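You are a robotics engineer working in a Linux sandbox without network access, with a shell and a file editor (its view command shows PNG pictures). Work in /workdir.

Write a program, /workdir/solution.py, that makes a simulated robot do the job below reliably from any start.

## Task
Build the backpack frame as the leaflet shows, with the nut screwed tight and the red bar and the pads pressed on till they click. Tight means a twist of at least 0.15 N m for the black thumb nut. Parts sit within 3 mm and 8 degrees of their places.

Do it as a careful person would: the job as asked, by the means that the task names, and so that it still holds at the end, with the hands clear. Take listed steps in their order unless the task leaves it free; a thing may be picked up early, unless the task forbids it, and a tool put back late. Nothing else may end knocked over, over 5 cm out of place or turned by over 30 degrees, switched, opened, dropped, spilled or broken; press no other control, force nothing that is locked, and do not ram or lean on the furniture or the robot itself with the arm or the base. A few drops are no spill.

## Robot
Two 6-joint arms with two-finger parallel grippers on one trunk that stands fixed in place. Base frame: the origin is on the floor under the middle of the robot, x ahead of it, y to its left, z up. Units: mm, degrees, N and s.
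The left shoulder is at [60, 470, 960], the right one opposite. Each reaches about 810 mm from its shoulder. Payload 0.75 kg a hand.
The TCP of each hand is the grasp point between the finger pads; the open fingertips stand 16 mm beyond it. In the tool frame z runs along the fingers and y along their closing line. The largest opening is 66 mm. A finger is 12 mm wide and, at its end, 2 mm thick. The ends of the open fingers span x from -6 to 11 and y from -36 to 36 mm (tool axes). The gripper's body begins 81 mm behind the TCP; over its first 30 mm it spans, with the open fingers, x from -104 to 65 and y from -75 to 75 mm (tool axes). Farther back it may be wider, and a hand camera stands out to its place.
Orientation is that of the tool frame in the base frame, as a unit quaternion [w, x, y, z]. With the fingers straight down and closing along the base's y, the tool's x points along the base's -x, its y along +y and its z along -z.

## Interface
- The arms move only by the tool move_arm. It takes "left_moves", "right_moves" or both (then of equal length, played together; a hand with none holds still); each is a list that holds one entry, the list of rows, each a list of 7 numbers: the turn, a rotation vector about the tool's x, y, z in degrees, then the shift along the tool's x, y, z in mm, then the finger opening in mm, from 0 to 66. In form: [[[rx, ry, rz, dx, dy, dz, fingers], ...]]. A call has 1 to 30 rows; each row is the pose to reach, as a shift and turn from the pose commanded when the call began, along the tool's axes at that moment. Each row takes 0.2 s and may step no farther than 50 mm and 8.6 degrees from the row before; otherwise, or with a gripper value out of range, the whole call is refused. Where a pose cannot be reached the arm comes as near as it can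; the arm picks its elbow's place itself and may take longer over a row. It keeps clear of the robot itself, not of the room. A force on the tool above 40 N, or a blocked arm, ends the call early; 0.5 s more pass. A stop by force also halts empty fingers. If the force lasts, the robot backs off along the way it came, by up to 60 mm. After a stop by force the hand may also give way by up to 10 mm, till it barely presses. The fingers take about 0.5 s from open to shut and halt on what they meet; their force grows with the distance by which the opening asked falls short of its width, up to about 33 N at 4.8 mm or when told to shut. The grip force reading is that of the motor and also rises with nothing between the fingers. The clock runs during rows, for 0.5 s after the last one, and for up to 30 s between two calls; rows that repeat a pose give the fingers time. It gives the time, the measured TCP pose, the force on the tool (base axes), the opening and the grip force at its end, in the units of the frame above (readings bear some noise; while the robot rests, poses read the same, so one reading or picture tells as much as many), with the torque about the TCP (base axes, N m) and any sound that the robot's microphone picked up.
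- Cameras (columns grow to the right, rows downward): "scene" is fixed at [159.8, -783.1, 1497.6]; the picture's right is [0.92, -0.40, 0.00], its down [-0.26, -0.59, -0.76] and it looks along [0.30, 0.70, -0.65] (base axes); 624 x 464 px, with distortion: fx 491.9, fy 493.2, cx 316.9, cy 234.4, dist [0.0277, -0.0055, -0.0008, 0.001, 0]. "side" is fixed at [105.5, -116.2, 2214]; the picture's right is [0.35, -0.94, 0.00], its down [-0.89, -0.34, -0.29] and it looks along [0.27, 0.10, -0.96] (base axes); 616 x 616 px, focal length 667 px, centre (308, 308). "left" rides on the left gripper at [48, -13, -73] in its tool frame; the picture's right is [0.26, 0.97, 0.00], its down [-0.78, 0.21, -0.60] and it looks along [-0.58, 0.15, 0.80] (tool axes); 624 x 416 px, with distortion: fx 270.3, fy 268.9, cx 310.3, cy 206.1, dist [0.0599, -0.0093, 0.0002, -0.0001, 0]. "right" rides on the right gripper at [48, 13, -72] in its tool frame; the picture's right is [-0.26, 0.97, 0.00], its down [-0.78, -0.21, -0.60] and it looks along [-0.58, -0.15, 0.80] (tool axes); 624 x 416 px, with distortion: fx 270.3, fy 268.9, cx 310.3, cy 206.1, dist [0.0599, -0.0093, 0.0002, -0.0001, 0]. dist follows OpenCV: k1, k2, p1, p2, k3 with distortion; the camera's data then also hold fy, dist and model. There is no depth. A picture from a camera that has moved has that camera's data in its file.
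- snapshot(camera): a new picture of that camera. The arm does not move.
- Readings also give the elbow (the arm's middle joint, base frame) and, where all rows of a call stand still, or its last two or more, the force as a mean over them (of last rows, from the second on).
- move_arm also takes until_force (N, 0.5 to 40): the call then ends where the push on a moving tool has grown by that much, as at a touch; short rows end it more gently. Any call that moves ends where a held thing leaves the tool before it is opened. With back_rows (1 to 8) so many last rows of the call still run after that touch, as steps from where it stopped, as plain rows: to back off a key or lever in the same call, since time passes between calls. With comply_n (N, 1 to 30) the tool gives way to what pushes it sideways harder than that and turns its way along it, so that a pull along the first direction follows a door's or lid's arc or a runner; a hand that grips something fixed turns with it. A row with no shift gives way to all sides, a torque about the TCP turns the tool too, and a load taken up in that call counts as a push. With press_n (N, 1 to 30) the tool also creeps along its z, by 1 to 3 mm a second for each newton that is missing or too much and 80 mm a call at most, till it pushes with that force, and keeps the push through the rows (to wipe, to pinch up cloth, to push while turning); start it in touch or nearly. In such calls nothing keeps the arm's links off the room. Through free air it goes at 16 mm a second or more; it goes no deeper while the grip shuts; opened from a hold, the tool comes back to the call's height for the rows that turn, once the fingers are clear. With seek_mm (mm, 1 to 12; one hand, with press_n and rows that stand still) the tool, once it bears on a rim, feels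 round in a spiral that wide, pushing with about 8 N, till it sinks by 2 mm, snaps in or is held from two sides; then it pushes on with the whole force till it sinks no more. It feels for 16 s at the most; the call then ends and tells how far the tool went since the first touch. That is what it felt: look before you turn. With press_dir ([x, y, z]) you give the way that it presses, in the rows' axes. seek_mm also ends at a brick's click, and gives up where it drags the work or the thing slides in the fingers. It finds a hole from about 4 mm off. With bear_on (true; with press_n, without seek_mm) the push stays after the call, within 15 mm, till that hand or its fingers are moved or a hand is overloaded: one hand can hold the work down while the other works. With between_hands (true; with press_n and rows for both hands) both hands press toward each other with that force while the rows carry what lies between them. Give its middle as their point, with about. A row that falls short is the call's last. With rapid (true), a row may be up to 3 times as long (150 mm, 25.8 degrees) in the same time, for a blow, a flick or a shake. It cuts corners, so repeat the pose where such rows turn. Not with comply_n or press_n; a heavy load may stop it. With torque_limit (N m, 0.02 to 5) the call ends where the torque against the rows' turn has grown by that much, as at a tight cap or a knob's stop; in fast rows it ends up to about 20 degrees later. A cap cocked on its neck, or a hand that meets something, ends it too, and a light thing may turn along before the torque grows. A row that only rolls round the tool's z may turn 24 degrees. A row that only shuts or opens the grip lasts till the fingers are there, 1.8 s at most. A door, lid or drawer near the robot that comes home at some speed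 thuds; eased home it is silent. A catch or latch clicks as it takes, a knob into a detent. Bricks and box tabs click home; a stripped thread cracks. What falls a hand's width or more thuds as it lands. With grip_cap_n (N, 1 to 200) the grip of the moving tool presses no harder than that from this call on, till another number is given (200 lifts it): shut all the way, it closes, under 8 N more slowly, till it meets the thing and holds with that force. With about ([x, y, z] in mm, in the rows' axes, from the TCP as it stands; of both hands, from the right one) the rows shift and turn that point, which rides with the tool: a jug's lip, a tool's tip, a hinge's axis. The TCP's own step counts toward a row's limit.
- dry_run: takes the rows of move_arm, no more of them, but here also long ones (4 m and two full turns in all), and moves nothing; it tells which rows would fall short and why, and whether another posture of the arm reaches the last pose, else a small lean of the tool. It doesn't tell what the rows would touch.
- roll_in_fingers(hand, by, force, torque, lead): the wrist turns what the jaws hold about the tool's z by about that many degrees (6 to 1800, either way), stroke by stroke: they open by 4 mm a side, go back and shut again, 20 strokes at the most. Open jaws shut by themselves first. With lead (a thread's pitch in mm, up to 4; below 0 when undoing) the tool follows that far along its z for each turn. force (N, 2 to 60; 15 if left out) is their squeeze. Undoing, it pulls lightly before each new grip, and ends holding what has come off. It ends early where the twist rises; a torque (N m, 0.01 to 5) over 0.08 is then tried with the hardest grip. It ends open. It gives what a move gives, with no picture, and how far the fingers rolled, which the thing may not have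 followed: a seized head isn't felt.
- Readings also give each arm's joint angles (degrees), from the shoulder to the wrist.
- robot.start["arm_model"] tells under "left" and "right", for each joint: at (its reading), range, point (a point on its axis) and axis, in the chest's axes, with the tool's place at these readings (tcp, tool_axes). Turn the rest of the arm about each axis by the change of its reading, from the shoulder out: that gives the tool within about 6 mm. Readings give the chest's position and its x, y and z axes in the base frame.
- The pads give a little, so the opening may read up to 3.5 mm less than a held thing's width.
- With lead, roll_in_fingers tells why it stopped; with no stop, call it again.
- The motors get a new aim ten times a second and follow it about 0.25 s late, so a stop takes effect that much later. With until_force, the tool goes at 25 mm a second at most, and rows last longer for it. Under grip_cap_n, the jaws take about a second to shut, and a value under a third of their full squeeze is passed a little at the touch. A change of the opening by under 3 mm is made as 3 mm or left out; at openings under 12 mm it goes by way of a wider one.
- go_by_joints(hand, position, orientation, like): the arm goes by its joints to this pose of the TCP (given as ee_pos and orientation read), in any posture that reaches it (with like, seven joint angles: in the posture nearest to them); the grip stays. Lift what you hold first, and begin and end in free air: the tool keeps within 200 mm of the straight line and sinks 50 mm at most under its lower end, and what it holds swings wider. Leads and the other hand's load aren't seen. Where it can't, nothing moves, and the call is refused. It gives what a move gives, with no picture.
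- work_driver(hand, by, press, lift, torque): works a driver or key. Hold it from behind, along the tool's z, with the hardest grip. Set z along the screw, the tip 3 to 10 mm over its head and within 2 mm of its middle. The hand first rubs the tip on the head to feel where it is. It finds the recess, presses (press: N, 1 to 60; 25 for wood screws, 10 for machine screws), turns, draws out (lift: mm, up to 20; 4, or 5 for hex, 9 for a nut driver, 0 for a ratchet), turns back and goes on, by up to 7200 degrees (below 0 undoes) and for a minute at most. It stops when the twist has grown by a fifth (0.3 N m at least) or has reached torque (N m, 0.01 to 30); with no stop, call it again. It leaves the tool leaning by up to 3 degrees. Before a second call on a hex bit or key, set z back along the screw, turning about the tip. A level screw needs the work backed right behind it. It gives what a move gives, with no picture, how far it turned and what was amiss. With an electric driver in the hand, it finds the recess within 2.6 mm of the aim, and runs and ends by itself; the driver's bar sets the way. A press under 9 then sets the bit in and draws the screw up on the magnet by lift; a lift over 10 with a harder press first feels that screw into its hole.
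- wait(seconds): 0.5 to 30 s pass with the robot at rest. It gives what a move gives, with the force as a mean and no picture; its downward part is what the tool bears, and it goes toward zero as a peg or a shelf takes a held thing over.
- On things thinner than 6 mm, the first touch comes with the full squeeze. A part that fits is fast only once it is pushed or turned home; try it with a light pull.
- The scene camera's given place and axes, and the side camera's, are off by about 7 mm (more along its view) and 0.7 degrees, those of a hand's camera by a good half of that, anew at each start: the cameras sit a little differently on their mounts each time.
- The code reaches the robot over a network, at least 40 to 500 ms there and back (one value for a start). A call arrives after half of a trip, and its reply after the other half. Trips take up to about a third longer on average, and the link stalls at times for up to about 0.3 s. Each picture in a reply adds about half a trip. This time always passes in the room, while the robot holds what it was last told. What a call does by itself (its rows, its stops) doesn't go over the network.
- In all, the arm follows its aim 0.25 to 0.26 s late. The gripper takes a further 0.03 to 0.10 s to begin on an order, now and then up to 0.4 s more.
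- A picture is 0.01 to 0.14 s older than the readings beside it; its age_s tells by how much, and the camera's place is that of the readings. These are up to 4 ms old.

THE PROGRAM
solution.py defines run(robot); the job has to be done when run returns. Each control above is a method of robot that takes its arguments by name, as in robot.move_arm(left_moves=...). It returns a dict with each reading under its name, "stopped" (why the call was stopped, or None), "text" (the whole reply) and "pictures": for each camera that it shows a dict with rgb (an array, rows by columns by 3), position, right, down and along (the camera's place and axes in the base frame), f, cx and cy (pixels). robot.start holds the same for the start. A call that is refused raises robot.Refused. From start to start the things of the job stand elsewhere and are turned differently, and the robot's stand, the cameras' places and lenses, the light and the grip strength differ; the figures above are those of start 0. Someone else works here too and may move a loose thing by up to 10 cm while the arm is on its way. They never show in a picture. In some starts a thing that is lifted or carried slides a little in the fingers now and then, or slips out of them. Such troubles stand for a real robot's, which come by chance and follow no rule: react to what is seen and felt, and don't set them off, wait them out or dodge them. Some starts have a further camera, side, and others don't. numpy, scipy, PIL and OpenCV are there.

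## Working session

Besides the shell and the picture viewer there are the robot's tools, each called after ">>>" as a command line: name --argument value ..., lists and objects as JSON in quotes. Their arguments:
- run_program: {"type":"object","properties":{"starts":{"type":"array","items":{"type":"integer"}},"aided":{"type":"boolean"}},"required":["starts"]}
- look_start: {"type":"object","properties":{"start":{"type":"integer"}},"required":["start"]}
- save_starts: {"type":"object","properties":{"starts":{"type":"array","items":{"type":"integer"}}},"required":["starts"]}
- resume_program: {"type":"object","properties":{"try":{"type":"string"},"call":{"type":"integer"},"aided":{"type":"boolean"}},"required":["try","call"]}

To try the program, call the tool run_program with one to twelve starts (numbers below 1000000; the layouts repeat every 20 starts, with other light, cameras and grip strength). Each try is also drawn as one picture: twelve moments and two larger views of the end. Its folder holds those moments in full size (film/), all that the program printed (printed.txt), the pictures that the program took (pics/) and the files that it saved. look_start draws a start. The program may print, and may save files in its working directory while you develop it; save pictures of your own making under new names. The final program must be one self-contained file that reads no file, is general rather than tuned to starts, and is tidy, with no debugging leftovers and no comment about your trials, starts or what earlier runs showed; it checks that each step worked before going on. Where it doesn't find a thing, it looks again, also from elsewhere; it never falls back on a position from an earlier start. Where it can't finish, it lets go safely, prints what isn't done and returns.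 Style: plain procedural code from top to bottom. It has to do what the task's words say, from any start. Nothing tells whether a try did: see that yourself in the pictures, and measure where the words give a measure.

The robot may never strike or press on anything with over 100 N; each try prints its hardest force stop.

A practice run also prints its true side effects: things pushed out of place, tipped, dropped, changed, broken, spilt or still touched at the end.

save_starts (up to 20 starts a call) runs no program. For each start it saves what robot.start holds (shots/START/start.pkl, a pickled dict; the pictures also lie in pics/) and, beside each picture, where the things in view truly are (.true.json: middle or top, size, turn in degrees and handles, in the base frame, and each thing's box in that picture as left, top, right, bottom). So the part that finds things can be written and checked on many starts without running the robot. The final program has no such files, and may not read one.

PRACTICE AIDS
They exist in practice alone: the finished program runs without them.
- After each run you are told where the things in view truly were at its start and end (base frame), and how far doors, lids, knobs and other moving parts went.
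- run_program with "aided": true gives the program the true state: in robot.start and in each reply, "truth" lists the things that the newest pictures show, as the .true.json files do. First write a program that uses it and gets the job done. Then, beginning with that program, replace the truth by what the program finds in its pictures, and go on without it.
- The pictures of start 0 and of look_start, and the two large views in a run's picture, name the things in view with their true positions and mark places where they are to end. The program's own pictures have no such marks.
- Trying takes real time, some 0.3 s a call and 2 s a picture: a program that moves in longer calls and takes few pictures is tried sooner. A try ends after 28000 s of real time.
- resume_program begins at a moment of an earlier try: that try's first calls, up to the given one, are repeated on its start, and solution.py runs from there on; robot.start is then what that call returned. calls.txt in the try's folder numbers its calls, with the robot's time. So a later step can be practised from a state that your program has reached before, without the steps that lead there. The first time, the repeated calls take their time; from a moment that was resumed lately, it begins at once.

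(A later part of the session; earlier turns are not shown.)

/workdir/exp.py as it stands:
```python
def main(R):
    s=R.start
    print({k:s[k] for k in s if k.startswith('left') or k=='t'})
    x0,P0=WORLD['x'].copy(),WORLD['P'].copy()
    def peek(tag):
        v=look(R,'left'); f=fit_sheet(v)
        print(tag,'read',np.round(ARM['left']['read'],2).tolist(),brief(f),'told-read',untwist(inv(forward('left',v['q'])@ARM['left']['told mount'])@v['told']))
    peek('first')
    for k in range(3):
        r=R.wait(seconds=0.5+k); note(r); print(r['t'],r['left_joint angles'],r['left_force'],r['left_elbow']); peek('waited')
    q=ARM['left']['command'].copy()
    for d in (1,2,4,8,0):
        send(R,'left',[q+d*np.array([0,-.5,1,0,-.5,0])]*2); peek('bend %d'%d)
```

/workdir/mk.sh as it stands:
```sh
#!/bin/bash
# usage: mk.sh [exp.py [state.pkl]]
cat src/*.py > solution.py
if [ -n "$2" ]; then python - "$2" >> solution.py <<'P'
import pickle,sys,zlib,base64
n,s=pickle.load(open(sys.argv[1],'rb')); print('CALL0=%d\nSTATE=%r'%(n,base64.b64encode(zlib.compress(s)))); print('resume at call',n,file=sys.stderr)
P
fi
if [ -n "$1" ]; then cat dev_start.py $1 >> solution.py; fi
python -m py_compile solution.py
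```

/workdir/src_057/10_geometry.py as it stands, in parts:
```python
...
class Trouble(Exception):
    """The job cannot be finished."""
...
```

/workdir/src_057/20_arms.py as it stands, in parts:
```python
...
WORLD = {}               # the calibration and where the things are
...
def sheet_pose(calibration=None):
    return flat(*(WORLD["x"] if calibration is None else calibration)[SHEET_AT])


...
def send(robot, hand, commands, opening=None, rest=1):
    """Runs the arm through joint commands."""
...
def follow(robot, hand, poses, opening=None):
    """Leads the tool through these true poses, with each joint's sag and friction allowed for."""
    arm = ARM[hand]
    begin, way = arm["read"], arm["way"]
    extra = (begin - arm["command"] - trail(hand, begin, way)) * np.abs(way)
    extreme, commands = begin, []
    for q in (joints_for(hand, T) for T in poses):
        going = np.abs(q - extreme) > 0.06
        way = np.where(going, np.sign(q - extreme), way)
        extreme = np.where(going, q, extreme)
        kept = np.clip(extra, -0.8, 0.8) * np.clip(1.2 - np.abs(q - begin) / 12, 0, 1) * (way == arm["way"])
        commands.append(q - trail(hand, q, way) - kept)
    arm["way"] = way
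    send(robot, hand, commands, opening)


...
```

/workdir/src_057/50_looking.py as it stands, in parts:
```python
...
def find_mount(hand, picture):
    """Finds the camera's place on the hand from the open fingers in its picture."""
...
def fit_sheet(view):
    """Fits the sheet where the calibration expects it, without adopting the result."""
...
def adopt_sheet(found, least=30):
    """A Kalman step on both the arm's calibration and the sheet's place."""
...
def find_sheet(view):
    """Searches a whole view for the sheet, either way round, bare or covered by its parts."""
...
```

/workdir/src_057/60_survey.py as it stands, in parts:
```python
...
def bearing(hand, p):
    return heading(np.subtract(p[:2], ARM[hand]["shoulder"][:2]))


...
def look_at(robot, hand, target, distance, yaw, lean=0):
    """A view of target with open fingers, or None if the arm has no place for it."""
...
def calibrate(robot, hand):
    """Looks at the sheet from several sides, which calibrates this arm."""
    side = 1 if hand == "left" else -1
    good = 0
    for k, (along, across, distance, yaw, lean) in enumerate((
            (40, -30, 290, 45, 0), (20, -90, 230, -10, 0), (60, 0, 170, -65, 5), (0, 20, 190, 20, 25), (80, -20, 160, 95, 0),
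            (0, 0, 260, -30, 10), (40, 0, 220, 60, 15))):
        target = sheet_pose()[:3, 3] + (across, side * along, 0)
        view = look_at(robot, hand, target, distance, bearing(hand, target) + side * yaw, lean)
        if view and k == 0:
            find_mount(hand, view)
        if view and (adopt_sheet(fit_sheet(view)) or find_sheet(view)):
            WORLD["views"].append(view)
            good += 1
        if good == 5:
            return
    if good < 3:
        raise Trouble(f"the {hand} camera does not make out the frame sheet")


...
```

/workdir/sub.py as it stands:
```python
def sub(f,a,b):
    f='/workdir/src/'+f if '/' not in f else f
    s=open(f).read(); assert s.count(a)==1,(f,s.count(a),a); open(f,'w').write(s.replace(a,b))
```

```bash
cd /workdir && grep -n "follow(" src/*.py && python - <<'E'
from sub import sub
sub('20_arms.py','''    extreme, commands = begin, []
''','''    extreme, commands = begin, [arm["command"]]
''')
sub('20_arms.py','''    arm["way"] = way
    send(robot, hand, commands, opening)
''','''    while np.abs(commands[-1] - commands[-2]).max() > 3:     # an abrupt stop would leave the soft arm swinging
        commands.insert(-1, (commands[-1] + commands[-2]) / 2)
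    arm["way"] = way
    send(robot, hand, commands[1:], opening)
''')
sub('60_survey.py','''    """Looks at the sheet from several sides, which calibrates this arm."""
    side = 1 if hand == "left" else -1
    good = 0
    for k, (along, across, distance, yaw, lean) in enumerate((
            (40, -30, 290, 45, 0), (20, -90, 230, -10, 0), (60, 0, 170, -65, 5), (0, 20, 190, 20, 25), (80, -20, 160, 95, 0),
            (0, 0, 260, -30, 10), (40, 0, 220, 60, 15))):
        target = sheet_pose()[:3, 3] + (across, side * along, 0)
        view = look_at(robot, hand, target, distance, bearing(hand, target) + side * yaw, lean)
        if view and k == 0:
            find_mount(hand, view)
        if view and (adopt_sheet(fit_sheet(view)) or find_sheet(view)):
            WORLD["views"].append(view)
            good += 1
        if good == 5:
            return
    if good < 3:
        raise Trouble(f"the {hand} camera does not make out the frame sheet")
''','''    """Looks at the sheet from several sides, which calibrates this arm; if the views disagree, starts afresh."""
    side = 1 if hand == "left" else -1
    x, P = WORLD["x"].copy(), WORLD["P"].copy()
    sides = ((40, -30, 290, 45, 0), (20, -90, 230, -10, 0), (60, 0, 170, -65, 5), (0, 20, 190, 20, 25), (80, -20, 160, 95, 0),
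             (0, 0, 260, -30, 10), (40, 0, 220, 60, 15))
    for order in (sides, sides[::-1]):
        good = []
        for k, (along, across, distance, yaw, lean) in enumerate(order):
            target = sheet_pose()[:3, 3] + (across, side * along, 0)
            view = look_at(robot, hand, target, distance, bearing(hand, target) + side * yaw, lean)
            if view and k == 0:
                find_mount(hand, view)
            if view and (adopt_sheet(fit_sheet(view)) or find_sheet(view)):
                good.append(view)
            if len(good) == 5:
                break
        if len(good) >= 3:
            WORLD["views"] += good
            return
        WORLD.update(x=x.copy(), P=P.copy())
    raise Trouble(f"the {hand} camera does not make out the frame sheet")
''')
E
cat src/70_grasping.py src/80_steps.py src/90_run.py
```

```text
src/20_arms.py:175:def follow(robot, hand, poses, opening=None):
src/20_arms.py:193:    follow(robot, hand, path(hand, goal, step), opening)
src/80_steps.py:16:        follow(robot, "left", [flat(x, y, z, yaw) @ handle for x, y, yaw in fine])
src/80_steps.py:195:    follow(robot, "right", min(map(curved, (0, 0.4, -0.4, 0.8, 1.2, 1.6)), key=lambda way: sum(risk(T) ** 2 for T in way)))
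# ---------------------------------------------------------------- taking and laying down

REACH = 570.0        # how far from its shoulder a wrist may be while the hand presses
FINGERTIP = np.array([3.3, 0.0, 15.7])
NUT_HOLD = np.array([2.0, 0.0, 15.7])     # the nut is held between the pads' middle and the last joint's axis
NUT_STROKE = (-120.0, 140.0)     # the last joint's readings at both ends of a turn of the nut


def in_reach(hand, xy, more=0.0):
    return (np.linalg.norm(xy - ARM[hand]["shoulder"][:2], axis=-1) < REACH + more) & (xy[..., 0] > 300 - more)


def loose_parts():
    return [part for part in WORLD["parts"] if part["state"] == "loose"]


def forget(part):
    """Gives a part up as lost, so that it is searched for before the work goes on."""
    WORLD["parts"] = [other for other in WORLD["parts"] if other is not part]
    WORLD["last seen " + part["name"]] = place_of(part)[:3, 3]
    if ARM[part["hand"]]["holds"] is part:
        ARM[part["hand"]]["holds"] = None


def laid_flat(part):
    centre = pose((0, 0, part["size"][2] / 2))
    return levelled(part["pose"] @ centre) @ inv(centre)


def shift_to_ends(view, stay):
    """How far along itself a stay lies from its pose, going by where its colour ends; the nearer end counts most."""
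    points = apply(inv(camera(view)) @ stay["pose"], np.stack(np.mgrid[-205:206, -2:3:2, 5:6], -1)[:, :, 0])
    (_, seen, pixels), shown = in_sight(view, points), classes(view)
    rod, bare = shown["copper"][pixels].any(1), (shown["ground"] | shown["sheet"])[pixels].all(1)
    votes = np.where(rod, 1, -1.0 * bare) * seen.all(1) * np.minimum(170 / np.linalg.norm(points[:, 1], axis=1), 1) ** 4
    shifts = np.arange(-80, 81)
    return shifts[np.argmax(np.convolve(votes, np.ones(251), "valid") - 0.3 * np.abs(shifts))]


def look_again(view, part):
    """Corrects a loose part from a close view, which may show it in another posture; returns by how much."""
    ways, was, spread = [], part["pose"], part["spread"] + loosely(part, 2)
    for T in [was] + [laid_flat(part) @ posture for posture in postures(part["name"])]:
        part.update(pose=T, spread=spread)
        found = fit_part(view, part)
        if adopt_part(part, found):
            ways.append((found["share"] + 0.02 * (T is was), part["pose"], part["spread"]))
    if not ways:
        forget(part)
        raise Mishap(f"the {part['name']} is not where it was")
    _, part["pose"], part["spread"] = max(ways, key=lambda way: way[0])
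    moved = untwist(inv(was) @ part["pose"])
    change = max(np.linalg.norm(moved[:3]), np.linalg.norm(moved[3:]) / 5)
    shift = shift_to_ends(view, part) if part["name"] == "stay" else 0
    if abs(shift) > 6:
        part.update(pose=part["pose"] @ pose((shift, 0, 0)), spread=loosely(part, 3))
    return max(change, abs(shift))


def ground(points):
    """The height of what lies under these points."""
    sheet = sheet_pose()
    on_sheet = (np.abs(apply(inv(sheet), points)[:, :2]) < (154, 94)).all(1)
    return sheet[2, 3] - 3 + np.maximum(3 * on_sheet, BOARD * at_cells(WORLD["by boards"], points[:, :2]))


def finger_points(G, opening):
    levels = np.array([finger(opening, side, back)[4:] for side in (-1, 1) for back in (15.7, 11, 6, 0, -8)])
    return apply(G, np.vstack([levels, (levels + np.roll(levels, 1, 1)) / 2]).reshape(-1, 3))


def fingertips(G, opening):
    return apply(G, [FINGERTIP + (0, side * opening / 2, 0) for side in (-1, 1)])


def gap_to_others(part, points):
    things = [(other["shape"], place_of(other)) for other in WORLD["parts"] if other is not part] + [(SHEET["shape"], sheet_pose())]
    return min((apply(inv(T), points) @ piece["planes"][:, :3].T + piece["planes"][:, 3]).max(1).min()
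               for shape, T in things for piece in shape if "planes" in piece)


def grips(part):
    """Ways to take a part across its width, handiest first: the cost, the hand in the part's frame, and that without the roll."""
    length, width, height = part["size"]
    is_round, out = length == width, []
    pivot = 4.0 * is_round * UP     # leaning fingers must still meet a round part at its widest
    hand = pose(-pivot, FINGERS_DOWN) @ pose(-(NUT_HOLD if is_round else FINGERTIP))
    for spin in range(0, 360, 30 if is_round else 180):
        for offset in (0,) if is_round else (0, -7, 7, -14, 14):
            for lean in range(-32, 33, 8):
                for roll in range(-20, 21, 10) if height > 10 else (0,):
                    at, leant = flat(offset, 0, part["tips"], spin), pose(pivot, turn((0, lean, 0))) @ hand
                    out.append((abs(offset) / 7 + abs(lean) / 12 + abs(roll) / 6, at @ pose(R=turn((roll, 0, 0))) @ leant, at @ leant))
    return sorted(out, key=lambda grip: grip[0])


def lookout(seat):
    """The last joint's reading at which the camera over the nut's seat looks up the sheet, or as nearly as a stroke allows."""
    middle = np.mean(NUT_STROKE)
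    return np.clip(middle + wrap(bearing("left", (sheet_pose() @ seat)[:3, 3]) - yaw_of(sheet_pose()) - middle), *NUT_STROKE)


def wound(seat, reading):
    """The nut's seat, turned so that the last joint has this reading over it."""
    centre = sheet_pose() @ seat
    return seat @ flat(0, 0, 0, bearing("left", centre[:3, 3]) - reading - yaw_of(centre))


def seats_for(part, seat):
    """The seat in every turn that the part fits it in."""
    if part["name"] == "nut":
        return [wound(seat, lookout(seat))]
    return [seat] if part["name"] == "bar" else [seat, seat @ flat(0, 0, 0, 180)]


def seat_cost(part, seat, X):
    """How awkward it is to bring a part that sits at X in the left hand onto a seat; inf if it cannot be done."""
    if part["name"] == "nut":
        return 0.0 if tilt_of(X) > 173 and abs(X[0, 3] - NUT_HOLD[0]) < 3.5 else np.inf
    G = sheet_pose() @ seat @ inv(X)
    lean, gap = 180 - tilt_of(G), finger_points(G, part["size"][1])[:, 2].min() - sheet_pose()[2, 3]
    if lean > 22 or gap < 1.2 or slack("left", G) < 0.5:
        return np.inf
    return lean / 8 + abs(joints_for("left", G)[5]) / 200


def choose_grasp(part, seat):
    """The hand's pose and opening that take a loose part clear of its neighbours, if possible ready for its seat."""
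    T = laid_flat(part) if tilt_of(part["pose"]) < np.clip(220 / part["size"][1], 4, 9) else part["pose"]
    best = (np.inf, None, None)
    for cost, grip, squared in grips(part):
        if cost > best[0]:
            break
        G = T @ grip
        lean = 180 - tilt_of(G)
        if lean > 34 or G[0, 3] < 280 or slack("left", G) < 0.5:
            continue
        cost += lean / 15 + abs(joints_for("left", G)[5]) / 200
        if seat is not None:
            cost += min(8, *(seat_cost(part, way, inv(squared)) for way in seats_for(part, seat)))
        for margin in (8, 5.5, 3.5):
            opening = part["size"][1] + 2 * margin
            points = finger_points(G, opening)
            lift = max(0, (ground(points) + 1.5 - points[:, 2]).max())
            again = sum(max(0, 3 - np.linalg.norm(fingertips(G, opening) - spot, axis=1).min() / 4) for spot in part["misses"])
            total = cost + lift / 2 + (8 - margin) / 3 + again
            if total < best[0]:
                tight = max(0, 3 - gap_to_others(part, points + lift * UP))
                best = min(best, (total + tight, raised(G, lift), opening), key=lambda choice: choice[0])
    if best[1] is None:
        raise Trouble(f"the {part['name']} is out of reach")
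    return best[1:]


def close_on(robot, hand, G, opening, above, width):
    """Lowers the open fingers onto a grasp and shuts them on something of that width."""
    settle(robot, hand, raised(G, above), opening=opening)
    go_on(robot, hand, raised(G, above), G)
    if miss_of(hand, G)[1] < -np.clip(0.6 * above, 4, 6):
        raise Mishap("the fingers came down on something")
    if abs(set_fingers(robot, hand, 0) + 1 - width) > 3.5 + 0.03 * width:
        raise Mishap("the fingers did not close as they should")


def take(part):
    """Books a part as held, squared and centred by the flat fingers."""
    arm, centre = ARM[part["hand"]], np.array([0, 0, part["size"][2] / 2])
    X = inv(tool(part["hand"])) @ part["pose"]
    if part["name"] == "nut":
        X = X @ flat(0, 0, 0, heading(-X[0]))
    R = turn(np.degrees(np.cross(X[:3, 1], (0, np.sign(X[1, 1]), 0)))) @ X[:3, :3]
    part.update(state="held", pose=pose(apply(X, centre) * (1, 0, 1) - R @ centre, R), gripped=arm["width"], tries=0)
    arm["holds"] = part


def see_held(view, part):
    """Measures how a part sits in the fingers now; returns whether it showed."""
    play = spread_of(3, 0.8, 3.5, 4 if part["name"] == "bar" else 1.5, 4, 1)     # in the tool's frame
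    part["spread"] = carried(play, part["pose"]) + loosely(part, 1.5) * (part["name"] == "nut")
    return adopt_part(part, fit_part(view, part), 0.55)


def release(robot, part, state="loose"):
    """Opens the fingers a little and lifts them away."""
    arm, T = ARM[part["hand"]], place_of(part)
    part.update(state=state, pose=T if state == "loose" else inv(sheet_pose()) @ T, spread=loosely(part, 2))
    arm["holds"] = None
    set_fingers(robot, part["hand"], arm["width"] + 12)
    rise(robot, part["hand"])


def pick(robot, part, seat=None):
    """Lifts a loose part with the left hand."""
    above = part["size"][2] - part["tips"] + 3
    for _ in range(3):
        travel(robot, "left", raised(choose_grasp(part, seat)[0], above + 18), opening=66)
        if look_again(look(robot, "left"), part) < 3:
            break
    G, opening = choose_grasp(part, seat)
    if miss_of("left", G)[2] > 10:
        travel(robot, "left", raised(G, above + 10))
    try:
        close_on(robot, "left", G, opening, above, part["size"][1])
    except Mishap:
        part["misses"] += list(fingertips(G, opening))
        raise
    take(part)
    rise(robot, "left")


def lay_down(robot, part, kept_free=()):
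    """Lays a held part on a bare patch of the mat, where upright fingers reach it again."""
    hand, T = part["hand"], place_of(part)
    taken = [footprint(SHEET, sheet_pose()), *kept_free] + [footprint(other, other["pose"]) for other in loose_parts()]
    room = room_in(WORLD["fixed"] | painted(taken) | ~WORLD["mat"])
    width = part["size"][1]
    rim = np.vstack([rim_of(part), [(along, side * (width / 2 + 6)) for along in (-8, 8) for side in (-1, 1)]])
    cells = MAP_XY[::3, ::3][in_reach(hand, MAP_XY[::3, ::3], -10) & (room[::3, ::3] > width / 2 + 2)]
    places = np.array([(x, y, yaw) for x, y in cells for yaw in range(0, 360, 15)]).reshape(-1, 3)
    clear = at_cells(room, spots(places, *rim.T)).min(1)
    cost = np.linalg.norm(places[:, :2] - T[:2, 3], axis=1) / 100 + np.abs(wrap(places[:, 2] - yaw_of(T))) / 200 - np.minimum(clear, 18) / 3
    drop = min(lowest(part), finger_points(tool(hand), width)[:, 2].min()) - sheet_pose()[2, 3] + 1.5
    for x, y, yaw in places[clear > 2][np.argsort(cost[clear > 2])][:3000]:
        G = flat(x, y, T[2, 3] - drop, yaw) @ inv(levelled(T)) @ tool(hand)
        if slack(hand, G) > 2:
            travel(robot, hand, raised(G, 12))
            move(robot, hand, G, 3)
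            release(robot, part)
            part.update(pose=flat(x, y, sheet_pose()[2, 3] - 3, yaw), spread=loosely(part, 3))
            return
    raise Trouble(f"there is no room to lay the {part['name']} down")


# ---------------------------------------------------------------- sliding the sheet

def slide(robot, places):
    """Slides the sheet along a route, as far as one handle stays in reach."""
    runs = np.cumprod(handles_in_reach(places, 18), 0).sum(0)
    handle = hand_pose((HANDLES[runs.argmax()], HANDLE_SIDE, FINGERTIP[2] + 4), 0)
    make_way(robot, "left")
    travel(robot, "left", raised(sheet_pose() @ handle, 45), opening=66)
    if not see_sheet(look(robot, "left"), 2) or np.linalg.norm(sheet_place() - places[0]) > 6:
        search_sheet(robot, "left")
        return
    close_on(robot, "left", sheet_pose() @ handle, 32, 15, 20)
    fine = np.array([np.interp(np.arange(1, 2 * runs.max() - 1) / 2, np.arange(len(places)), column) for column in places.T]).T
    grip, z = inv(tool("left")) @ sheet_pose(), sheet_pose()[2, 3] + 1.5
    try:
        follow(robot, "left", [flat(x, y, z, yaw) @ handle for x, y, yaw in fine])
    finally:
        T = tool("left") @ grip
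        WORLD["x"][[48, 49, 51]] = T[0, 3], T[1, 3], yaw_of(T)
        doubt_sheet(4, 2)
    set_fingers(robot, "left", 32)
    rise(robot, "left")
    set_fingers(robot, "left", 66)
    if not see_sheet(look(robot, "left")):
        search_sheet(robot, "left")


def clear_the_way(robot, jobs):
    """Takes away the loose part that is most in the way of the sheet; a stay is kept in the hand."""
    name, seat = jobs[0]
    places = route_for(jobs, room_for_sheet([]))
    parts = [part for part in loose_parts() if not on_sheet(part) and not ARM[part["hand"]]["holds"]]
    if places is None or not parts:
        raise Trouble(f"the sheet cannot be brought to where the {name} can be fitted")
    swept = list(spots(places, *footprint(SHEET, np.eye(4), 12).T))
    if name == "stay":
        swept.append(np.vstack([stay_lane(places[-1], pose((0, v, 0)) @ seat) for v in (-26, 26)]))
    room = room_in(painted(swept))
    part = min(parts, key=lambda part: np.percentile(room[painted([footprint(part, part["pose"])])], 10))
    if part["name"] == "stay":
        grip_stay(robot, part)
    else:
        pick(robot, part)
        see_held(look(robot, "left"), part)
        lay_down(robot, part, swept)


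def bring_sheet(robot, jobs):
    """Sees to it that the sheet lies where the first of these jobs can be done."""
    for _ in range(8):
        around = [part for part in loose_parts() if not on_sheet(part)]
        if suits(jobs[0], sheet_place(), room_for_sheet([part for part in around if part["name"] != "stay"]), 10):
            return
        places = route_for(jobs, room_for_sheet(around))
        if places is None:
            clear_the_way(robot, jobs)
        else:
            slide(robot, places)
    raise Trouble("the sheet does not come to where it is needed")


def put_sheet_back(robot):
    def away(places):
        x, y, yaw = np.moveaxis(places - WORLD["home"], -1, 0)
        return np.sqrt(x ** 2 + y ** 2 + (2 * wrap(yaw)) ** 2)

    for _ in range(4):
        places = route(room_for_sheet([]), lambda places: -40 * away(places)) if away(sheet_place()) > 20 else None
        if places is None or len(places) < 2:
            return
        slide(robot, places)


def nearest_loose(name, seat):
    return min((part for part in loose_parts() if part["name"] == name),
< truncated lines 313-391 >
...ot, part):
    """The left camera measures the held stay against the sheet; returns how far along the tip is."""
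    view = look(robot, "left")
    check_sheet(view, 2)
    part["spread"] = spread_of(2, 2, 2, 0, 0.8, 1)
    adopt_part(part, fit_part(view, part))
    return stay_ends(part)[0, 0]


def sight_tip(robot, part):
    """The held stay's sides hardly tell how it is pitched, but the left camera's sight of its tip does."""
    view, grip = look(robot, "left"), pose((-100, 0, 0))
    check_sheet(view, 2)
    part["spread"] = carried(spread_of(1.5, 2, 1.2, 0, 2.5, 1), inv(grip))
    pitches = [untwist(grip @ twist((0, 0, 0, 0, angle, 0)) @ inv(grip)) for angle in np.linspace(-4.5, 4.5, 8)]
    adopt_part(part, fit_part(view, part, stay_shape(75), pitches))


def post_watch(robot, seat):
    """Sets the left camera over the pocket, looking up the channel."""
    target, yaw = apply(sheet_pose(), (-140, 0.7 * seat[1, 3], 0)), yaw_of(sheet_pose())
    T = next((T for T in (vantage("left", target, 150, yaw + more) for more in (0, 20, -20)) if T is not None), None)
    if T is None:
        raise Trouble("the left camera cannot watch the stay")
    travel(robot, "left", T, opening=66)


def carry_stay(robot, part, goal):
    """Carries a stay across; its tip curves toward the robot as far as it takes to pass what stands behind the work."""
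    rise(robot, "right")
    rod, poses = apply(part["pose"], np.linspace((125, 0, 5), (0, 0, 5), 6)), path("right", goal, 6)
    first, last = apply(tool("right"), rod[0]), apply(goal, rod[0])
    t = np.arange(1, len(poses) + 1) / len(poses)

    def curved(bend):
        tips = first + np.outer(t, last - first) - np.outer(t * (1 - t) ** 2, (bend * np.linalg.norm(last - first), 0, 0))
        return [pose((tip - apply(T, rod[0])) * (1, 1, 0)) @ T for tip, T in zip(tips, poses)]

    def risk(T):
        return max(45 - at_cells(WORLD["room aloft"], apply(T, rod)[:, :2]).min(), -4 * slack("right", T), 0)

    follow(robot, "right", min(map(curved, (0, 0.4, -0.4, 0.8, 1.2, 1.6)), key=lambda way: sum(risk(T) ** 2 for T in way)))


def enter_loop(robot, part, seat):
    onward = -sheet_pose()[:3, 0]
    carry_stay(robot, part, feeding(part, seat, 50, CARRIED - sheet_pose()[2, 3]))
    see_held(look(robot, "right"), part)
    for _ in range(3):
        before = feeding(part, seat, 45, 4)
        settle(robot, "right", before, point=apply(part["pose"], (125, 0, 5)), side=1.5)
        view = look(robot, "right")
        adopt_sheet(fit_sheet(view))
        see_held(view, part)
        sight_tip(robot, part)
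        if np.linalg.norm(stay_ends(part)[0] - (45, seat[1, 3], 9)) < 5:
            break
    settle(robot, "right", feeding(part, seat, 35, AFLOAT[0]), point=apply(part["pose"], (125, 0, 5)), side=1, onward=onward)
    for height in AFLOAT:
        move(robot, "right", feeding(part, seat, -5, height), 5)
        tip = watch_stay(robot, part)
        if tip < 10:
            return
        if tip > LOOP_MOUTH - 2:
            break
    move(robot, "right", feeding(part, seat, 50, height), 7)
    raise Mishap("the stay missed its loop")


def insert_stay(robot, name, seat):
    part = ARM["right"]["holds"] or nearest_loose(name, seat)
    post_watch(robot, seat)
    if part["state"] == "loose":
        grip_stay(robot, part)
    if not in_channel(part):
        if slack("right", feeding(part, seat, STAY_HOME)) < -2:
            raise Mishap("the sheet lies too far off for this grip")
        enter_loop(robot, part, seat)
    for tip, beyond, step in ((-52, 0, 7), (-98, 0, 7), (STAY_HOME, 4, 4), (STAY_HOME, 4, 2)):
        if stay_ends(part)[0, 0] > tip + 1.2:
            move(robot, "right", feeding(part, seat, tip - beyond), step)
            watch_stay(robot, part)
    release(robot, part)
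    view = look_at_stay(robot, part, -135, (0, 20, -20)) or look(robot, "right")
    check_sheet(view, 1.5)
    look_again(view, part)
    if not in_channel(part) or stay_ends(part)[0, 0] > STAY_HOME + 1.8:
        raise Mishap("the stay is not home in its pocket")
    part.update(state="fitted", pose=seat)


# ---------------------------------------------------------------- the bar, the plate and the pads

def over(part, seat, height):
    """The left hand's pose that holds the part so high above its seat."""
    X = pose(part["pose"][:3, 3], FINGERS_DOWN) if part["name"] == "nut" else part["pose"]
    return raised(sheet_pose() @ seat, height) @ inv(X)


def see_both(robot, part, seat):
    """Measures the sheet and the held part in one picture; returns how far that moved the part's aim."""
    before, view = offset(part, seat), look(robot, "left")
    check_sheet(view)
    shown = see_held(view, part)
    if seat_cost(part, seat, part["pose"]) == np.inf:
        raise Awkward(f"the {part['name']} sits badly in the fingers")
    change = offset(part, seat) - before
    return np.linalg.norm(change[:3]) + 0.3 * np.linalg.norm(change[3:]) if shown else np.inf


def fetch(robot, name, seat):
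    """Brings a part over its seat; returns it, and the seat turned the way it will take it."""
    part = ARM["left"]["holds"] or nearest_loose(name, seat)
    if part["state"] == "loose":
        pick(robot, part, seat)
    part["tries"] += 1
    if part["tries"] > 3:
        raise Awkward(f"the {name} does not go on from this grip")
    if not see_held(look(robot, "left"), part):
        raise Awkward(f"the {name} does not show in the fingers")
    cost, seat = min(((seat_cost(part, way, part["pose"]), way) for way in seats_for(part, seat)), key=lambda choice: choice[0])
    if cost == np.inf:
        raise Awkward(f"the {name} cannot be fitted as it is held")
    travel(robot, "left", over(part, seat, CARRIED - (sheet_pose() @ seat)[2, 3]))
    see_both(robot, part, seat)
    return part, seat


def lower(robot, part, seat, heights, end):
    """Lines the part up by eye at each of these heights above its seat, then lowers it straight to the height end."""
    for height in heights:
        for _ in range(3):
            settle(robot, "left", over(part, seat, height), point=part["pose"][:3, 3])
            if see_both(robot, part, seat) < 2.5:
                break
    settle(robot, "left", over(part, seat, heights[-1]), point=part["pose"][:3, 3], side=0.35)
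    WORLD["heard"] = ""
    go_on(robot, "left", over(part, seat, heights[-1]), over(part, seat, end))


def clicked():
    return "snap" in WORLD["heard"] or "click" in WORLD["heard"]


def press_on(robot, name, seat):
    part, seat = fetch(robot, name, seat)
    lower(robot, part, seat, (16,) if name == "bar" else (12.5,), 0)
    resting = ARM["left"]["command"]
    try:
        for force in (19, 27):
            push = bearing_down("left", force)
            send(robot, "left", [resting + share * push for share in (0.25, 0.5, 0.75, 1, 1, 1, 0.5, 0)])
            if clicked():
                break
    except Mishap:
        if not clicked():
            raise
    doubt_sheet(3, 1.5)
    if not clicked():
        raise Mishap(f"the {name} did not click")
    try:
        release(robot, part, "fitted")
    finally:
        part["pose"] = seat


def seated(robot, part, seat):
    """Measures a part that was let go over its seat; returns its offset."""
    view = look(robot, "left")
    check_sheet(view, 1.5)
    if not adopt_part(part, fit_part(view, part), 0.5) or np.linalg.norm(offset(part, seat)[:2]) > 3:
        forget(part)
        raise Mishap(f"the {part['name']} is not on its seat")
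    return offset(part, seat)


def lay_plate(robot, name, seat):
    part, seat = fetch(robot, name, seat)
    lower(robot, part, seat, (20, 9), -1)
    if offset(part, seat)[2] > 2.2:
        raise Mishap("the plate did not drop over its key")
    release(robot, part, "fitted")
    set_fingers(robot, "left", 66)
    off = seated(robot, part, seat)
    if off[2] > 2.2 or np.linalg.norm(off[3:]) > 7:
        forget(part)
        raise Mishap("the plate does not lie flat on its key")


# ---------------------------------------------------------------- the nut

# Twists as read at the wrist, in N m.  Both leave the 0.15 that is asked for after the joint's friction;
# the lower one counts where the fingers slide round the nut before they reach the higher.
TIGHT, SLIDING = 0.28, 0.23
ROLL = np.eye(6)[5]


def turn_nut(robot, force, stride, hold=NUT_HOLD):
    """One stroke about the nut's axis, pressing down so that the sheet stays put; returns whether the nut felt tight."""
    arm, push, felt = ARM["left"], bearing_down("left", force), [0.0]
    send(robot, "left", [arm["command"] + push / 2, arm["command"] + push])
    while max(felt) < TIGHT and np.sum(np.array(felt) > SLIDING) < 2 and arm["command"][5] < NUT_STROKE[1] - 5:
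        step = min(stride / 2 if felt[-1] > TIGHT / 2 else stride, NUT_STROKE[1] - arm["command"][5])
        axis, angles = forward("left", arm["command"]) @ pose(hold), np.linspace(0, step, int(step / 8) + 2)[1:]
        send(robot, "left", [joints("left", axis @ flat(0, 0, 0, angle) @ pose(-hold)) for angle in angles], rest=2)
        felt.append(-arm["torque"] @ forward("left", arm["read"])[:3, 2])
        if arm["width"] < 20:
            raise Mishap("the fingers slid off the nut")
    send(robot, "left", [arm["command"] - push + ROLL * (arm["read"] - arm["command"])])
    return max(felt) > SLIDING


def spin_to(robot, reading):
    """Turns the last joint of the left arm alone."""
    way = reading - ARM["left"]["command"][5]
    rows = int(abs(way) / 22) + 1
    send(robot, "left", ARM["left"]["command"] + np.outer(np.arange(1, rows + 1) / rows * way, ROLL))


def nut_grasp(part, seat, reading):
    """The hand round the nut on its stud, with the fingertips clear of the plate."""
    height = max(offset(part, seat)[2] + 2, 5.5)
    return raised(sheet_pose() @ wound(seat, reading) @ hand_pose((0, 0, 0), 0) @ pose(-NUT_HOLD), height)


def measure_nut(robot, part, seat):
    """Lets go of the nut and returns how high it still stands above its seat."""
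    set_fingers(robot, "left", 44)
    grasp = nut_grasp(part, seat, lookout(seat))
    if np.linalg.norm((grasp - tool("left"))[:2, 3]) > 7 or tool("left")[2, 3] > grasp[2, 3] + 15:
        travel(robot, "left", raised(grasp, 15))
    else:
        move(robot, "left", raised(tool("left"), grasp[2, 3] + 6 - tool("left")[2, 3]), 5)
        spin_to(robot, lookout(seat))
    part["spread"] = spread_of(0.7, 0.7, 2.5, 0.5, 0.5, 0)
    return seated(robot, part, seat)[2]


def start_nut(robot, part, seat):
    """Sets the nut over the tip of its stud and gives it a first turn."""
    fetch(robot, "nut", seat)
    spin_to(robot, NUT_STROKE[0])
    lower(robot, part, wound(seat, NUT_STROKE[0]), (15,), 5.5)
    see_both(robot, part, seat)
    if offset(part, seat)[2] > 8.5 or np.linalg.norm(offset(part, seat)[:2]) > 1.7:
        raise Mishap("the nut did not slip over its stud")
    ARM["left"]["holds"], hold = None, part["pose"][:3, 3]
    part.update(state="fitted", pose=raised(seat, 7.5))
    turn_nut(robot, 4, 300, hold)


def screw_nut(robot, name, seat):
    part = next(part for part in WORLD["parts"] if part["name"] == name)
    if part["state"] != "fitted":
        start_nut(robot, part, seat)
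    heights, tight = [], 0
    while tight < 2:
        heights.append(measure_nut(robot, part, seat))
        if len(heights) > 4 and heights[-1] > heights[-5] - 0.8:
            if heights[-1] > 6:
                part.update(state="loose", pose=place_of(part))
            raise Mishap("the nut does not run down its thread")
        spin_to(robot, NUT_STROKE[0])
        close_on(robot, "left", nut_grasp(part, seat, NUT_STROKE[0]), 44, 0, part["size"][1])
        if heights[-1] > 2.2:
            turn_nut(robot, 4, 300)
        else:
            tight = tight + 1 if turn_nut(robot, 12, 10 if tight else 20) else 0
    set_fingers(robot, "left", 44)
    rise(robot, "left")


# ---------------------------------------------------------------- the whole job

# The leaflet's order: each part, and its seat in the sheet's frame.
JOBS = (("stay", flat(-11.5, -62, 0, 180)), ("stay", flat(-11.5, 62, 0, 180)), ("bar", flat(122, 0, 0, 90)),
        ("plate", flat(-82, 0, 13, 90)), ("nut", flat(-82, 0, 19, 0)), ("lumbar pad", flat(-18, 0, 0, 90)),
        ("shoulder pad", flat(62, 27, 0, 0)), ("shoulder pad", flat(62, -27, 0, 0)))
STEPS = {"stay": insert_stay, "bar": press_on, "plate": lay_plate, "nut": screw_nut, "lumbar pad": press_on, "shoulder pad": press_on}


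def draw_back(robot):
    """Lifts both hands clear after a mishap; a part that is still held well stays in the fingers."""
    for hand in HANDS:
        arm = ARM[hand]
        part = arm["holds"]
        if part and arm["width"] < part["gripped"] - 4:
            forget(part)
        elif part and part["name"] == "stay" and in_channel(part):
            release(robot, part)
        if not arm["holds"] and arm["opening"] == 0:
            set_fingers(robot, hand, min(arm["width"] + 12, 66))
        rise(robot, hand)


def find_missing(robot):
    """Searches for whatever was not where it was expected."""
    if WORLD.pop("sheet lost", False):
        search_sheet(robot, "right" if ARM["left"]["holds"] else "left")
    for name in lacking(KINDS):
        make_way(robot, KINDS[name]["hand"])
        survey(robot, KINDS[name]["hand"], [name], WORLD["last seen " + name])


def fit_next(robot, jobs):
    name, seat = jobs[0]
    find_missing(robot)
    if not ARM["left"]["holds"]:
        bring_sheet(robot, jobs)
    if name != "stay":
        make_way(robot, "left")
    try:
        STEPS[name](robot, name, seat)
    except Awkward:
        lay_down(robot, ARM["left"]["holds"])
        raise


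def persist(robot, step, *arguments):
    """Does a step, drawing back and trying again after each mishap."""
    for attempt in range(10):
        try:
            if attempt:
                draw_back(robot)
            return step(robot, *arguments)
        except (Mishap, robot.Refused, ValueError) as mishap:
            print(f"Trying again: {mishap}")
    raise Trouble("a step failed again and again")


def withdraw(robot):
    """Lays down whatever is still held and takes the hands away."""
    draw_back(robot)
    for hand in HANDS:
        if ARM[hand]["holds"]:
            lay_down(robot, ARM[hand]["holds"])
        park(robot, hand)


def run(robot):
    done = 0
    try:
        persist(robot, look_round)
        for done in range(len(JOBS)):
            persist(robot, fit_next, JOBS[done:])
        done = len(JOBS)
        persist(robot, put_sheet_back)
        print("The frame is built.")
    except Trouble as trouble:
        print(f"Stopped, as {trouble}. Not done: {', '.join(name for name, _ in JOBS[done:]) or 'putting the sheet back'}.")
    try:
        persist(robot, withdraw)
    except Trouble as trouble:
        print(f"The hands could not be cleared, as {trouble}.")
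```

```bash
cd /workdir && ./mk.sh none.py && rm -rf src_060 && cp -r src src_060
```

```text
(no output)
```

>>> run_program --starts '[208,228,218,219,220,221,222,223]' --aided true

```text
start 208: the program ran to its end; ended at 982 s after 540 calls; force stops 0; side effects: none; picture: runs/060_start208/film.png
truly, at the start (base frame, mm): frame stay middle [557.0, -279.0, 761.0], turned 78.0 degrees; frame stay middle [545.0, -338.0, 761.0], turned 78.0 degrees; teal hip plate middle [630.0, 400.0, 758.0], turned -90.0 degrees; red top bar middle [635.0, 315.0, 756.0], turned -90.0 degrees; black thumb nut middle [518.0, 293.0, 754.0], turned 90.0 degrees; shoulder pad middle [498.0, 403.0, 757.0], turned -90.0 degrees; shoulder pad middle [411.0, 471.0, 753.0], turned 101.0 degrees; lumbar pad middle [427.0, 272.0, 759.0], turned 96.0 degrees; pad board middle [570.0, 355.0, 748.0], turned -90.0 degrees; backpack frame sheet middle [570.0, 80.0, 755.0], turned -90.0 degrees; stay board middle [551.0, -310.0, 750.0], turned -102.0 degrees
truly, at the end (base frame, mm): frame stay middle [500.0, 88.0, 749.0], turned 177.0 degrees; frame stay middle [625.0, 84.0, 749.0], turned 177.0 degrees; teal hip plate middle [565.0, 157.0, 759.0], turned -93.0 degrees; red top bar middle [556.0, -47.0, 752.0], turned -92.0 degrees; black thumb nut middle [566.0, 157.0, 768.0], turned -120.0 degrees; shoulder pad middle [586.0, 12.0, 753.0], turned 87.0 degrees; shoulder pad middle [532.0, 15.0, 753.0], turned 87.0 degrees; lumbar pad middle [563.0, 93.0, 755.0], turned 87.0 degrees; stay board middle [551.0, -310.0, 750.0], turned -102.0 degrees; pad board middle [570.0, 355.0, 748.0], turned -90.0 degrees; backpack frame sheet middle [562.0, 75.0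, 755.0], turned -93.0 degrees; teal cord lock barrel middle [710.0, -645.0, 764.0], turned -90.0 degrees
The frame is built.

start 228: the program ran to its end; ended at 1079 s after 498 calls; force stops 0; side effects: none; picture: runs/060_start228/film.png
truly, at the start (base frame, mm): frame stay middle [558.0, -279.0, 761.0], turned 78.0 degrees; frame stay middle [545.0, -338.0, 761.0], turned 78.0 degrees; teal hip plate middle [630.0, 400.0, 758.0], turned -90.0 degrees; red top bar middle [635.0, 315.0, 756.0], turned -90.0 degrees; black thumb nut middle [518.0, 293.0, 754.0], turned 90.0 degrees; shoulder pad middle [498.0, 403.0, 757.0], turned -90.0 degrees; shoulder pad middle [411.0, 471.0, 753.0], turned 101.0 degrees; lumbar pad middle [427.0, 272.0, 759.0], turned 96.0 degrees; pad board middle [570.0, 355.0, 748.0], turned -90.0 degrees; backpack frame sheet middle [570.0, 80.0, 755.0], turned -90.0 degrees
truly, at the end (base frame, mm): frame stay middle [502.0, 89.0, 749.0], turned 178.0 degrees; frame stay middle [626.0, 85.0, 749.0], turned 178.0 degrees; teal hip plate middle [566.0, 158.0, 759.0], turned -93.0 degrees; red top bar middle [560.0, -46.0, 752.0], turned -92.0 degrees; black thumb nut middle [566.0, 158.0, 768.0], turned -121.0 degrees; shoulder pad middle [588.0, 13.0, 753.0], turned 88.0 degrees; shoulder pad middle [534.0, 14.0, 753.0], turned 88.0 degrees; lumbar pad middle [564.0, 94.0, 755.0], turned 88.0 degrees; stay board middle [551.0, -310.0, 750.0], turned -102.0 degrees; pad board middle [570.0, 355.0, 748.0], turned -90.0 degrees; backpack frame sheet middle [563.0, 76.0, 755.0], turned -92.0 degrees; teal cord lock barrel middle [710.0, -645.0, 764.0], turned -90.0 degrees
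Trying again: the shoulder pad is not where it was
The frame is built.

start 218: the program ran to its end; ended at 970 s after 443 calls; force stops 0; side effects: none; picture: runs/060_start218/film.png
truly, at the start (base frame, mm): frame stay middle [491.0, -273.0, 761.0], turned 106.0 degrees; frame stay middle [507.0, -331.0, 761.0], turned 106.0 degrees; teal hip plate middle [580.0, 450.0, 758.0], turned -90.0 degrees; red top bar middle [585.0, 365.0, 756.0], turned -90.0 degrees; black thumb nut middle [471.0, 309.0, 752.0], turned 166.0 degrees; shoulder pad middle [448.0, 453.0, 757.0], turned -90.0 degrees; shoulder pad middle [385.0, 453.0, 757.0], turned -90.0 degrees; lumbar pad middle [382.0, 297.0, 756.0], turned 171.0 degrees; pad board middle [520.0, 405.0, 748.0], turned -90.0 degrees; backpack frame sheet middle [520.0, 130.0, 755.0], turned -90.0 degrees; stay board middle [499.0, -303.0, 750.0], turned -74.0 degrees
truly, at the end (base frame, mm): frame stay middle [453.0, 142.0, 749.0], turned 179.0 degrees; frame stay middle [577.0, 139.0, 749.0], turned 178.0 degrees; teal hip plate middle [517.0, 211.0, 759.0], turned -92.0 degrees; red top bar middle [511.0, 7.0, 752.0], turned -91.0 degrees; black thumb nut middle [516.0, 211.0, 768.0], turned -38.0 degrees; shoulder pad middle [540.0, 66.0, 753.0], turned -92.0 degrees; shoulder pad middle [486.0, 68.0, 753.0], turned -92.0 degrees; lumbar pad middle [515.0, 147.0, 755.0], turned -91.0 degrees; pad board middle [520.0, 405.0, 748.0], turned -90.0 degrees; stay board middle [499.0, -303.0, 750.0], turned -74.0 degrees; backpack frame sheet middle [514.0, 129.0, 755.0], turned -92.0 degrees; teal cord lock barrel middle [660.0, -595.0, 764.0], turned -90.0 degrees; red cord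 lock barrel middle [720.0, -595.0, 764.0], turned -90.0 degrees; barrel block middle [720.0, -595.0, 746.0], turned -90.0 degrees
The frame is built.

start 219: the program ran to its end; ended at 818 s after 450 calls; force stops 0; side effects: none; picture: runs/060_start219/film.png
truly, at the start (base frame, mm): frame stay middle [546.0, -305.0, 761.0], turned 110.0 degrees; frame stay middle [567.0, -361.0, 761.0], turned 110.0 degrees; teal hip plate middle [580.0, 400.0, 758.0], turned -90.0 degrees; red top bar middle [585.0, 315.0, 756.0], turned -90.0 degrees; black thumb nut middle [468.0, 293.0, 754.0], turned 90.0 degrees; shoulder pad middle [448.0, 403.0, 757.0], turned -90.0 degrees; shoulder pad middle [394.0, 484.0, 749.0], turned 12.0 degrees; lumbar pad middle [400.0, 308.0, 759.0], turned 0.0 degrees; pad board middle [520.0, 355.0, 748.0], turned -90.0 degrees; backpack frame sheet middle [520.0, 80.0, 755.0], turned -90.0 degrees
truly, at the end (base frame, mm): frame stay middle [451.0, 85.0, 749.0], turned 179.0 degrees; frame stay middle [575.0, 82.0, 749.0], turned 179.0 degrees; teal hip plate middle [514.0, 154.0, 759.0], turned -91.0 degrees; red top bar middle [510.0, -50.0, 752.0], turned -91.0 degrees; black thumb nut middle [514.0, 154.0, 768.0], turned -119.0 degrees; shoulder pad middle [538.0, 10.0, 753.0], turned 89.0 degrees; shoulder pad middle [484.0, 11.0, 753.0], turned 89.0 degrees; lumbar pad middle [513.0, 90.0, 755.0], turned 89.0 degrees; pad board middle [520.0, 355.0, 748.0], turned -90.0 degrees; stay board middle [556.0, -333.0, 750.0], turned -70.0 degrees; backpack frame sheet middle [512.0, 72.0, 755.0], turned -91.0 degrees; teal cord lock barrel middle [660.0, -645.0, 764.0], turned -90.0 degrees
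The frame is built.

start 220: the program ran to its end; ended at 932 s after 448 calls; force stops 0; side effects: none; picture: runs/060_start220/film.png
truly, at the start (base frame, mm): frame stay middle [585.0, -385.0, 761.0], turned 66.0 degrees; frame stay middle [560.0, -440.0, 761.0], turned 66.0 degrees; teal hip plate middle [591.0, 372.0, 758.0], turned -94.0 degrees; red top bar middle [591.0, 287.0, 756.0], turned -94.0 degrees; black thumb nut middle [480.0, 293.0, 754.0], turned 68.0 degrees; shoulder pad middle [460.0, 384.0, 757.0], turned -94.0 degrees; shoulder pad middle [374.0, 395.0, 756.0], turned 106.0 degrees; lumbar pad middle [387.0, 297.0, 759.0], turned -14.0 degrees; pad board middle [528.0, 331.0, 748.0], turned -94.0 degrees; backpack frame sheet middle [520.0, 30.0, 755.0], turned -90.0 degrees
truly, at the end (base frame, mm): frame stay middle [458.0, 38.0, 749.0], turned 180.0 degrees; frame stay middle [581.0, 37.0, 749.0], turned 179.0 degrees; teal hip plate middle [520.0, 108.0, 759.0], turned -91.0 degrees; red top bar middle [517.0, -96.0, 752.0], turned -90.0 degrees; black thumb nut middle [520.0, 108.0, 768.0], turned -133.0 degrees; shoulder pad middle [545.0, -36.0, 753.0], turned -91.0 degrees; shoulder pad middle [491.0, -36.0, 753.0], turned 89.0 degrees; lumbar pad middle [519.0, 44.0, 755.0], turned 90.0 degrees; pad board middle [528.0, 331.0, 748.0], turned -94.0 degrees; stay board middle [572.0, -414.0, 750.0], turned -114.0 degrees; backpack frame sheet middle [519.0, 26.0, 755.0], turned -91.0 degrees
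The frame is built.

start 221: the program ran to its end; ended at 1134 s after 546 calls; force stops 0; side effects: none; picture: runs/060_start221/film.png
truly, at the start (base frame, mm): frame stay middle [492.0, -385.0, 761.0], turned 98.0 degrees; frame stay middle [500.0, -445.0, 761.0], turned 98.0 degrees; teal hip plate middle [580.0, 350.0, 758.0], turned -90.0 degrees; red top bar middle [585.0, 265.0, 756.0], turned -90.0 degrees; black thumb nut middle [387.0, 148.0, 746.0], turned -114.0 degrees; shoulder pad middle [448.0, 353.0, 757.0], turned -90.0 degrees; shoulder pad middle [382.0, 424.0, 749.0], turned -1.0 degrees; lumbar pad middle [363.0, 218.0, 758.0], turned 67.0 degrees; pad board middle [520.0, 305.0, 748.0], turned -90.0 degrees; backpack frame sheet middle [520.0, 30.0, 755.0], turned -90.0 degrees
truly, at the end (base frame, mm): frame stay middle [447.0, 33.0, 749.0], turned 179.0 degrees; frame stay middle [572.0, 32.0, 749.0], turned 180.0 degrees; teal hip plate middle [511.0, 104.0, 759.0], turned -91.0 degrees; red top bar middle [507.0, -100.0, 752.0], turned -91.0 degrees; black thumb nut middle [510.0, 104.0, 768.0], turned 25.0 degrees; shoulder pad middle [535.0, -41.0, 753.0], turned 89.0 degrees; shoulder pad middle [481.0, -40.0, 753.0], turned 89.0 degrees; lumbar pad middle [509.0, 40.0, 755.0], turned 89.0 degrees; stay board middle [496.0, -416.0, 750.0], turned -82.0 degrees; pad board middle [520.0, 305.0, 748.0], turned -90.0 degrees; backpack frame sheet middle [509.0, 22.0, 755.0], turned -91.0 degrees; teal cord lock barrel middle [660.0, -695.0, 764.0], turned -90.0 degrees
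The frame is built.

start 222: the program ran to its end; ended at 872 s after 446 calls; force stops 0; side effects: none; picture: runs/060_start222/film.png
truly, at the start (base frame, mm): frame stay middle [505.0, -365.0, 761.0], turned 89.0 degrees; frame stay middle [504.0, -425.0, 761.0], turned 89.0 degrees; teal hip plate middle [541.0, 363.0, 758.0], turned -94.0 degrees; red top bar middle [541.0, 278.0, 756.0], turned -94.0 degrees; black thumb nut middle [404.0, 279.0, 754.0], turned -3.0 degrees; shoulder pad middle [409.0, 374.0, 757.0], turned -94.0 degrees; shoulder pad middle [346.0, 378.0, 757.0], turned -94.0 degrees; lumbar pad middle [321.0, 258.0, 759.0], turned -106.0 degrees; backpack frame sheet middle [470.0, 30.0, 755.0], turned -90.0 degrees; pad board middle [478.0, 322.0, 748.0], turned -94.0 degrees; leaflet middle [772.0, -52.0, 873.0], turned -87.0 degrees
truly, at the end (base frame, mm): frame stay middle [406.0, 43.0, 749.0], turned -180.0 degrees; frame stay middle [530.0, 43.0, 749.0], turned 180.0 degrees; teal hip plate middle [468.0, 114.0, 759.0], turned -91.0 degrees; red top bar middle [467.0, -90.0, 752.0], turned -90.0 degrees; black thumb nut middle [468.0, 114.0, 768.0], turned 148.0 degrees; shoulder pad middle [494.0, -30.0, 753.0], turned 90.0 degrees; shoulder pad middle [440.0, -30.0, 753.0], turned 90.0 degrees; lumbar pad middle [468.0, 50.0, 755.0], turned -90.0 degrees; stay board middle [504.0, -397.0, 750.0], turned -91.0 degrees; pad board middle [478.0, 322.0, 748.0], turned -94.0 degrees; teal cord lock barrel middle [610.0, -695.0, 764.0], turned -90.0 degrees; backpack frame sheet middle [468.0, 32.0, 755.0], turned -90.0 degrees
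The frame is built.

start 223: the program ran to its end; ended at 970 s after 516 calls; force stops 0; side effects: none; picture: runs/060_start223/film.png
truly, at the start (base frame, mm): frame stay middle [594.0, -354.0, 761.0], turned 97.0 degrees; frame stay middle [601.0, -413.0, 761.0], turned 97.0 degrees; teal hip plate middle [598.0, 373.0, 758.0], turned -89.0 degrees; red top bar middle [605.0, 288.0, 756.0], turned -89.0 degrees; black thumb nut middle [496.0, 251.0, 754.0], turned 126.0 degrees; shoulder pad middle [466.0, 373.0, 757.0], turned -89.0 degrees; shoulder pad middle [403.0, 372.0, 757.0], turned -89.0 degrees; lumbar pad middle [420.0, 277.0, 759.0], turned 1.0 degrees; pad board middle [539.0, 327.0, 748.0], turned -89.0 degrees; backpack frame sheet middle [520.0, 30.0, 755.0], turned -90.0 degrees
truly, at the end (base frame, mm): frame stay middle [460.0, 39.0, 749.0], turned 179.0 degrees; frame stay middle [584.0, 39.0, 749.0], turned 179.0 degrees; teal hip plate middle [522.0, 110.0, 759.0], turned -91.0 degrees; red top bar middle [520.0, -94.0, 752.0], turned -90.0 degrees; black thumb nut middle [522.0, 110.0, 768.0], turned -83.0 degrees; shoulder pad middle [494.0, -34.0, 753.0], turned 90.0 degrees; shoulder pad middle [548.0, -34.0, 753.0], turned 89.0 degrees; lumbar pad middle [522.0, 46.0, 755.0], turned 90.0 degrees; pad board middle [539.0, 327.0, 748.0], turned -89.0 degrees; stay board middle [598.0, -385.0, 750.0], turned -83.0 degrees; backpack frame sheet middle [522.0, 28.0, 755.0], turned -91.0 degrees; teal cord lock barrel middle [660.0, -695.0, 764.0], turned -90.0 degrees
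Trying again: the stay is not home in its pocket
The frame is built.
```

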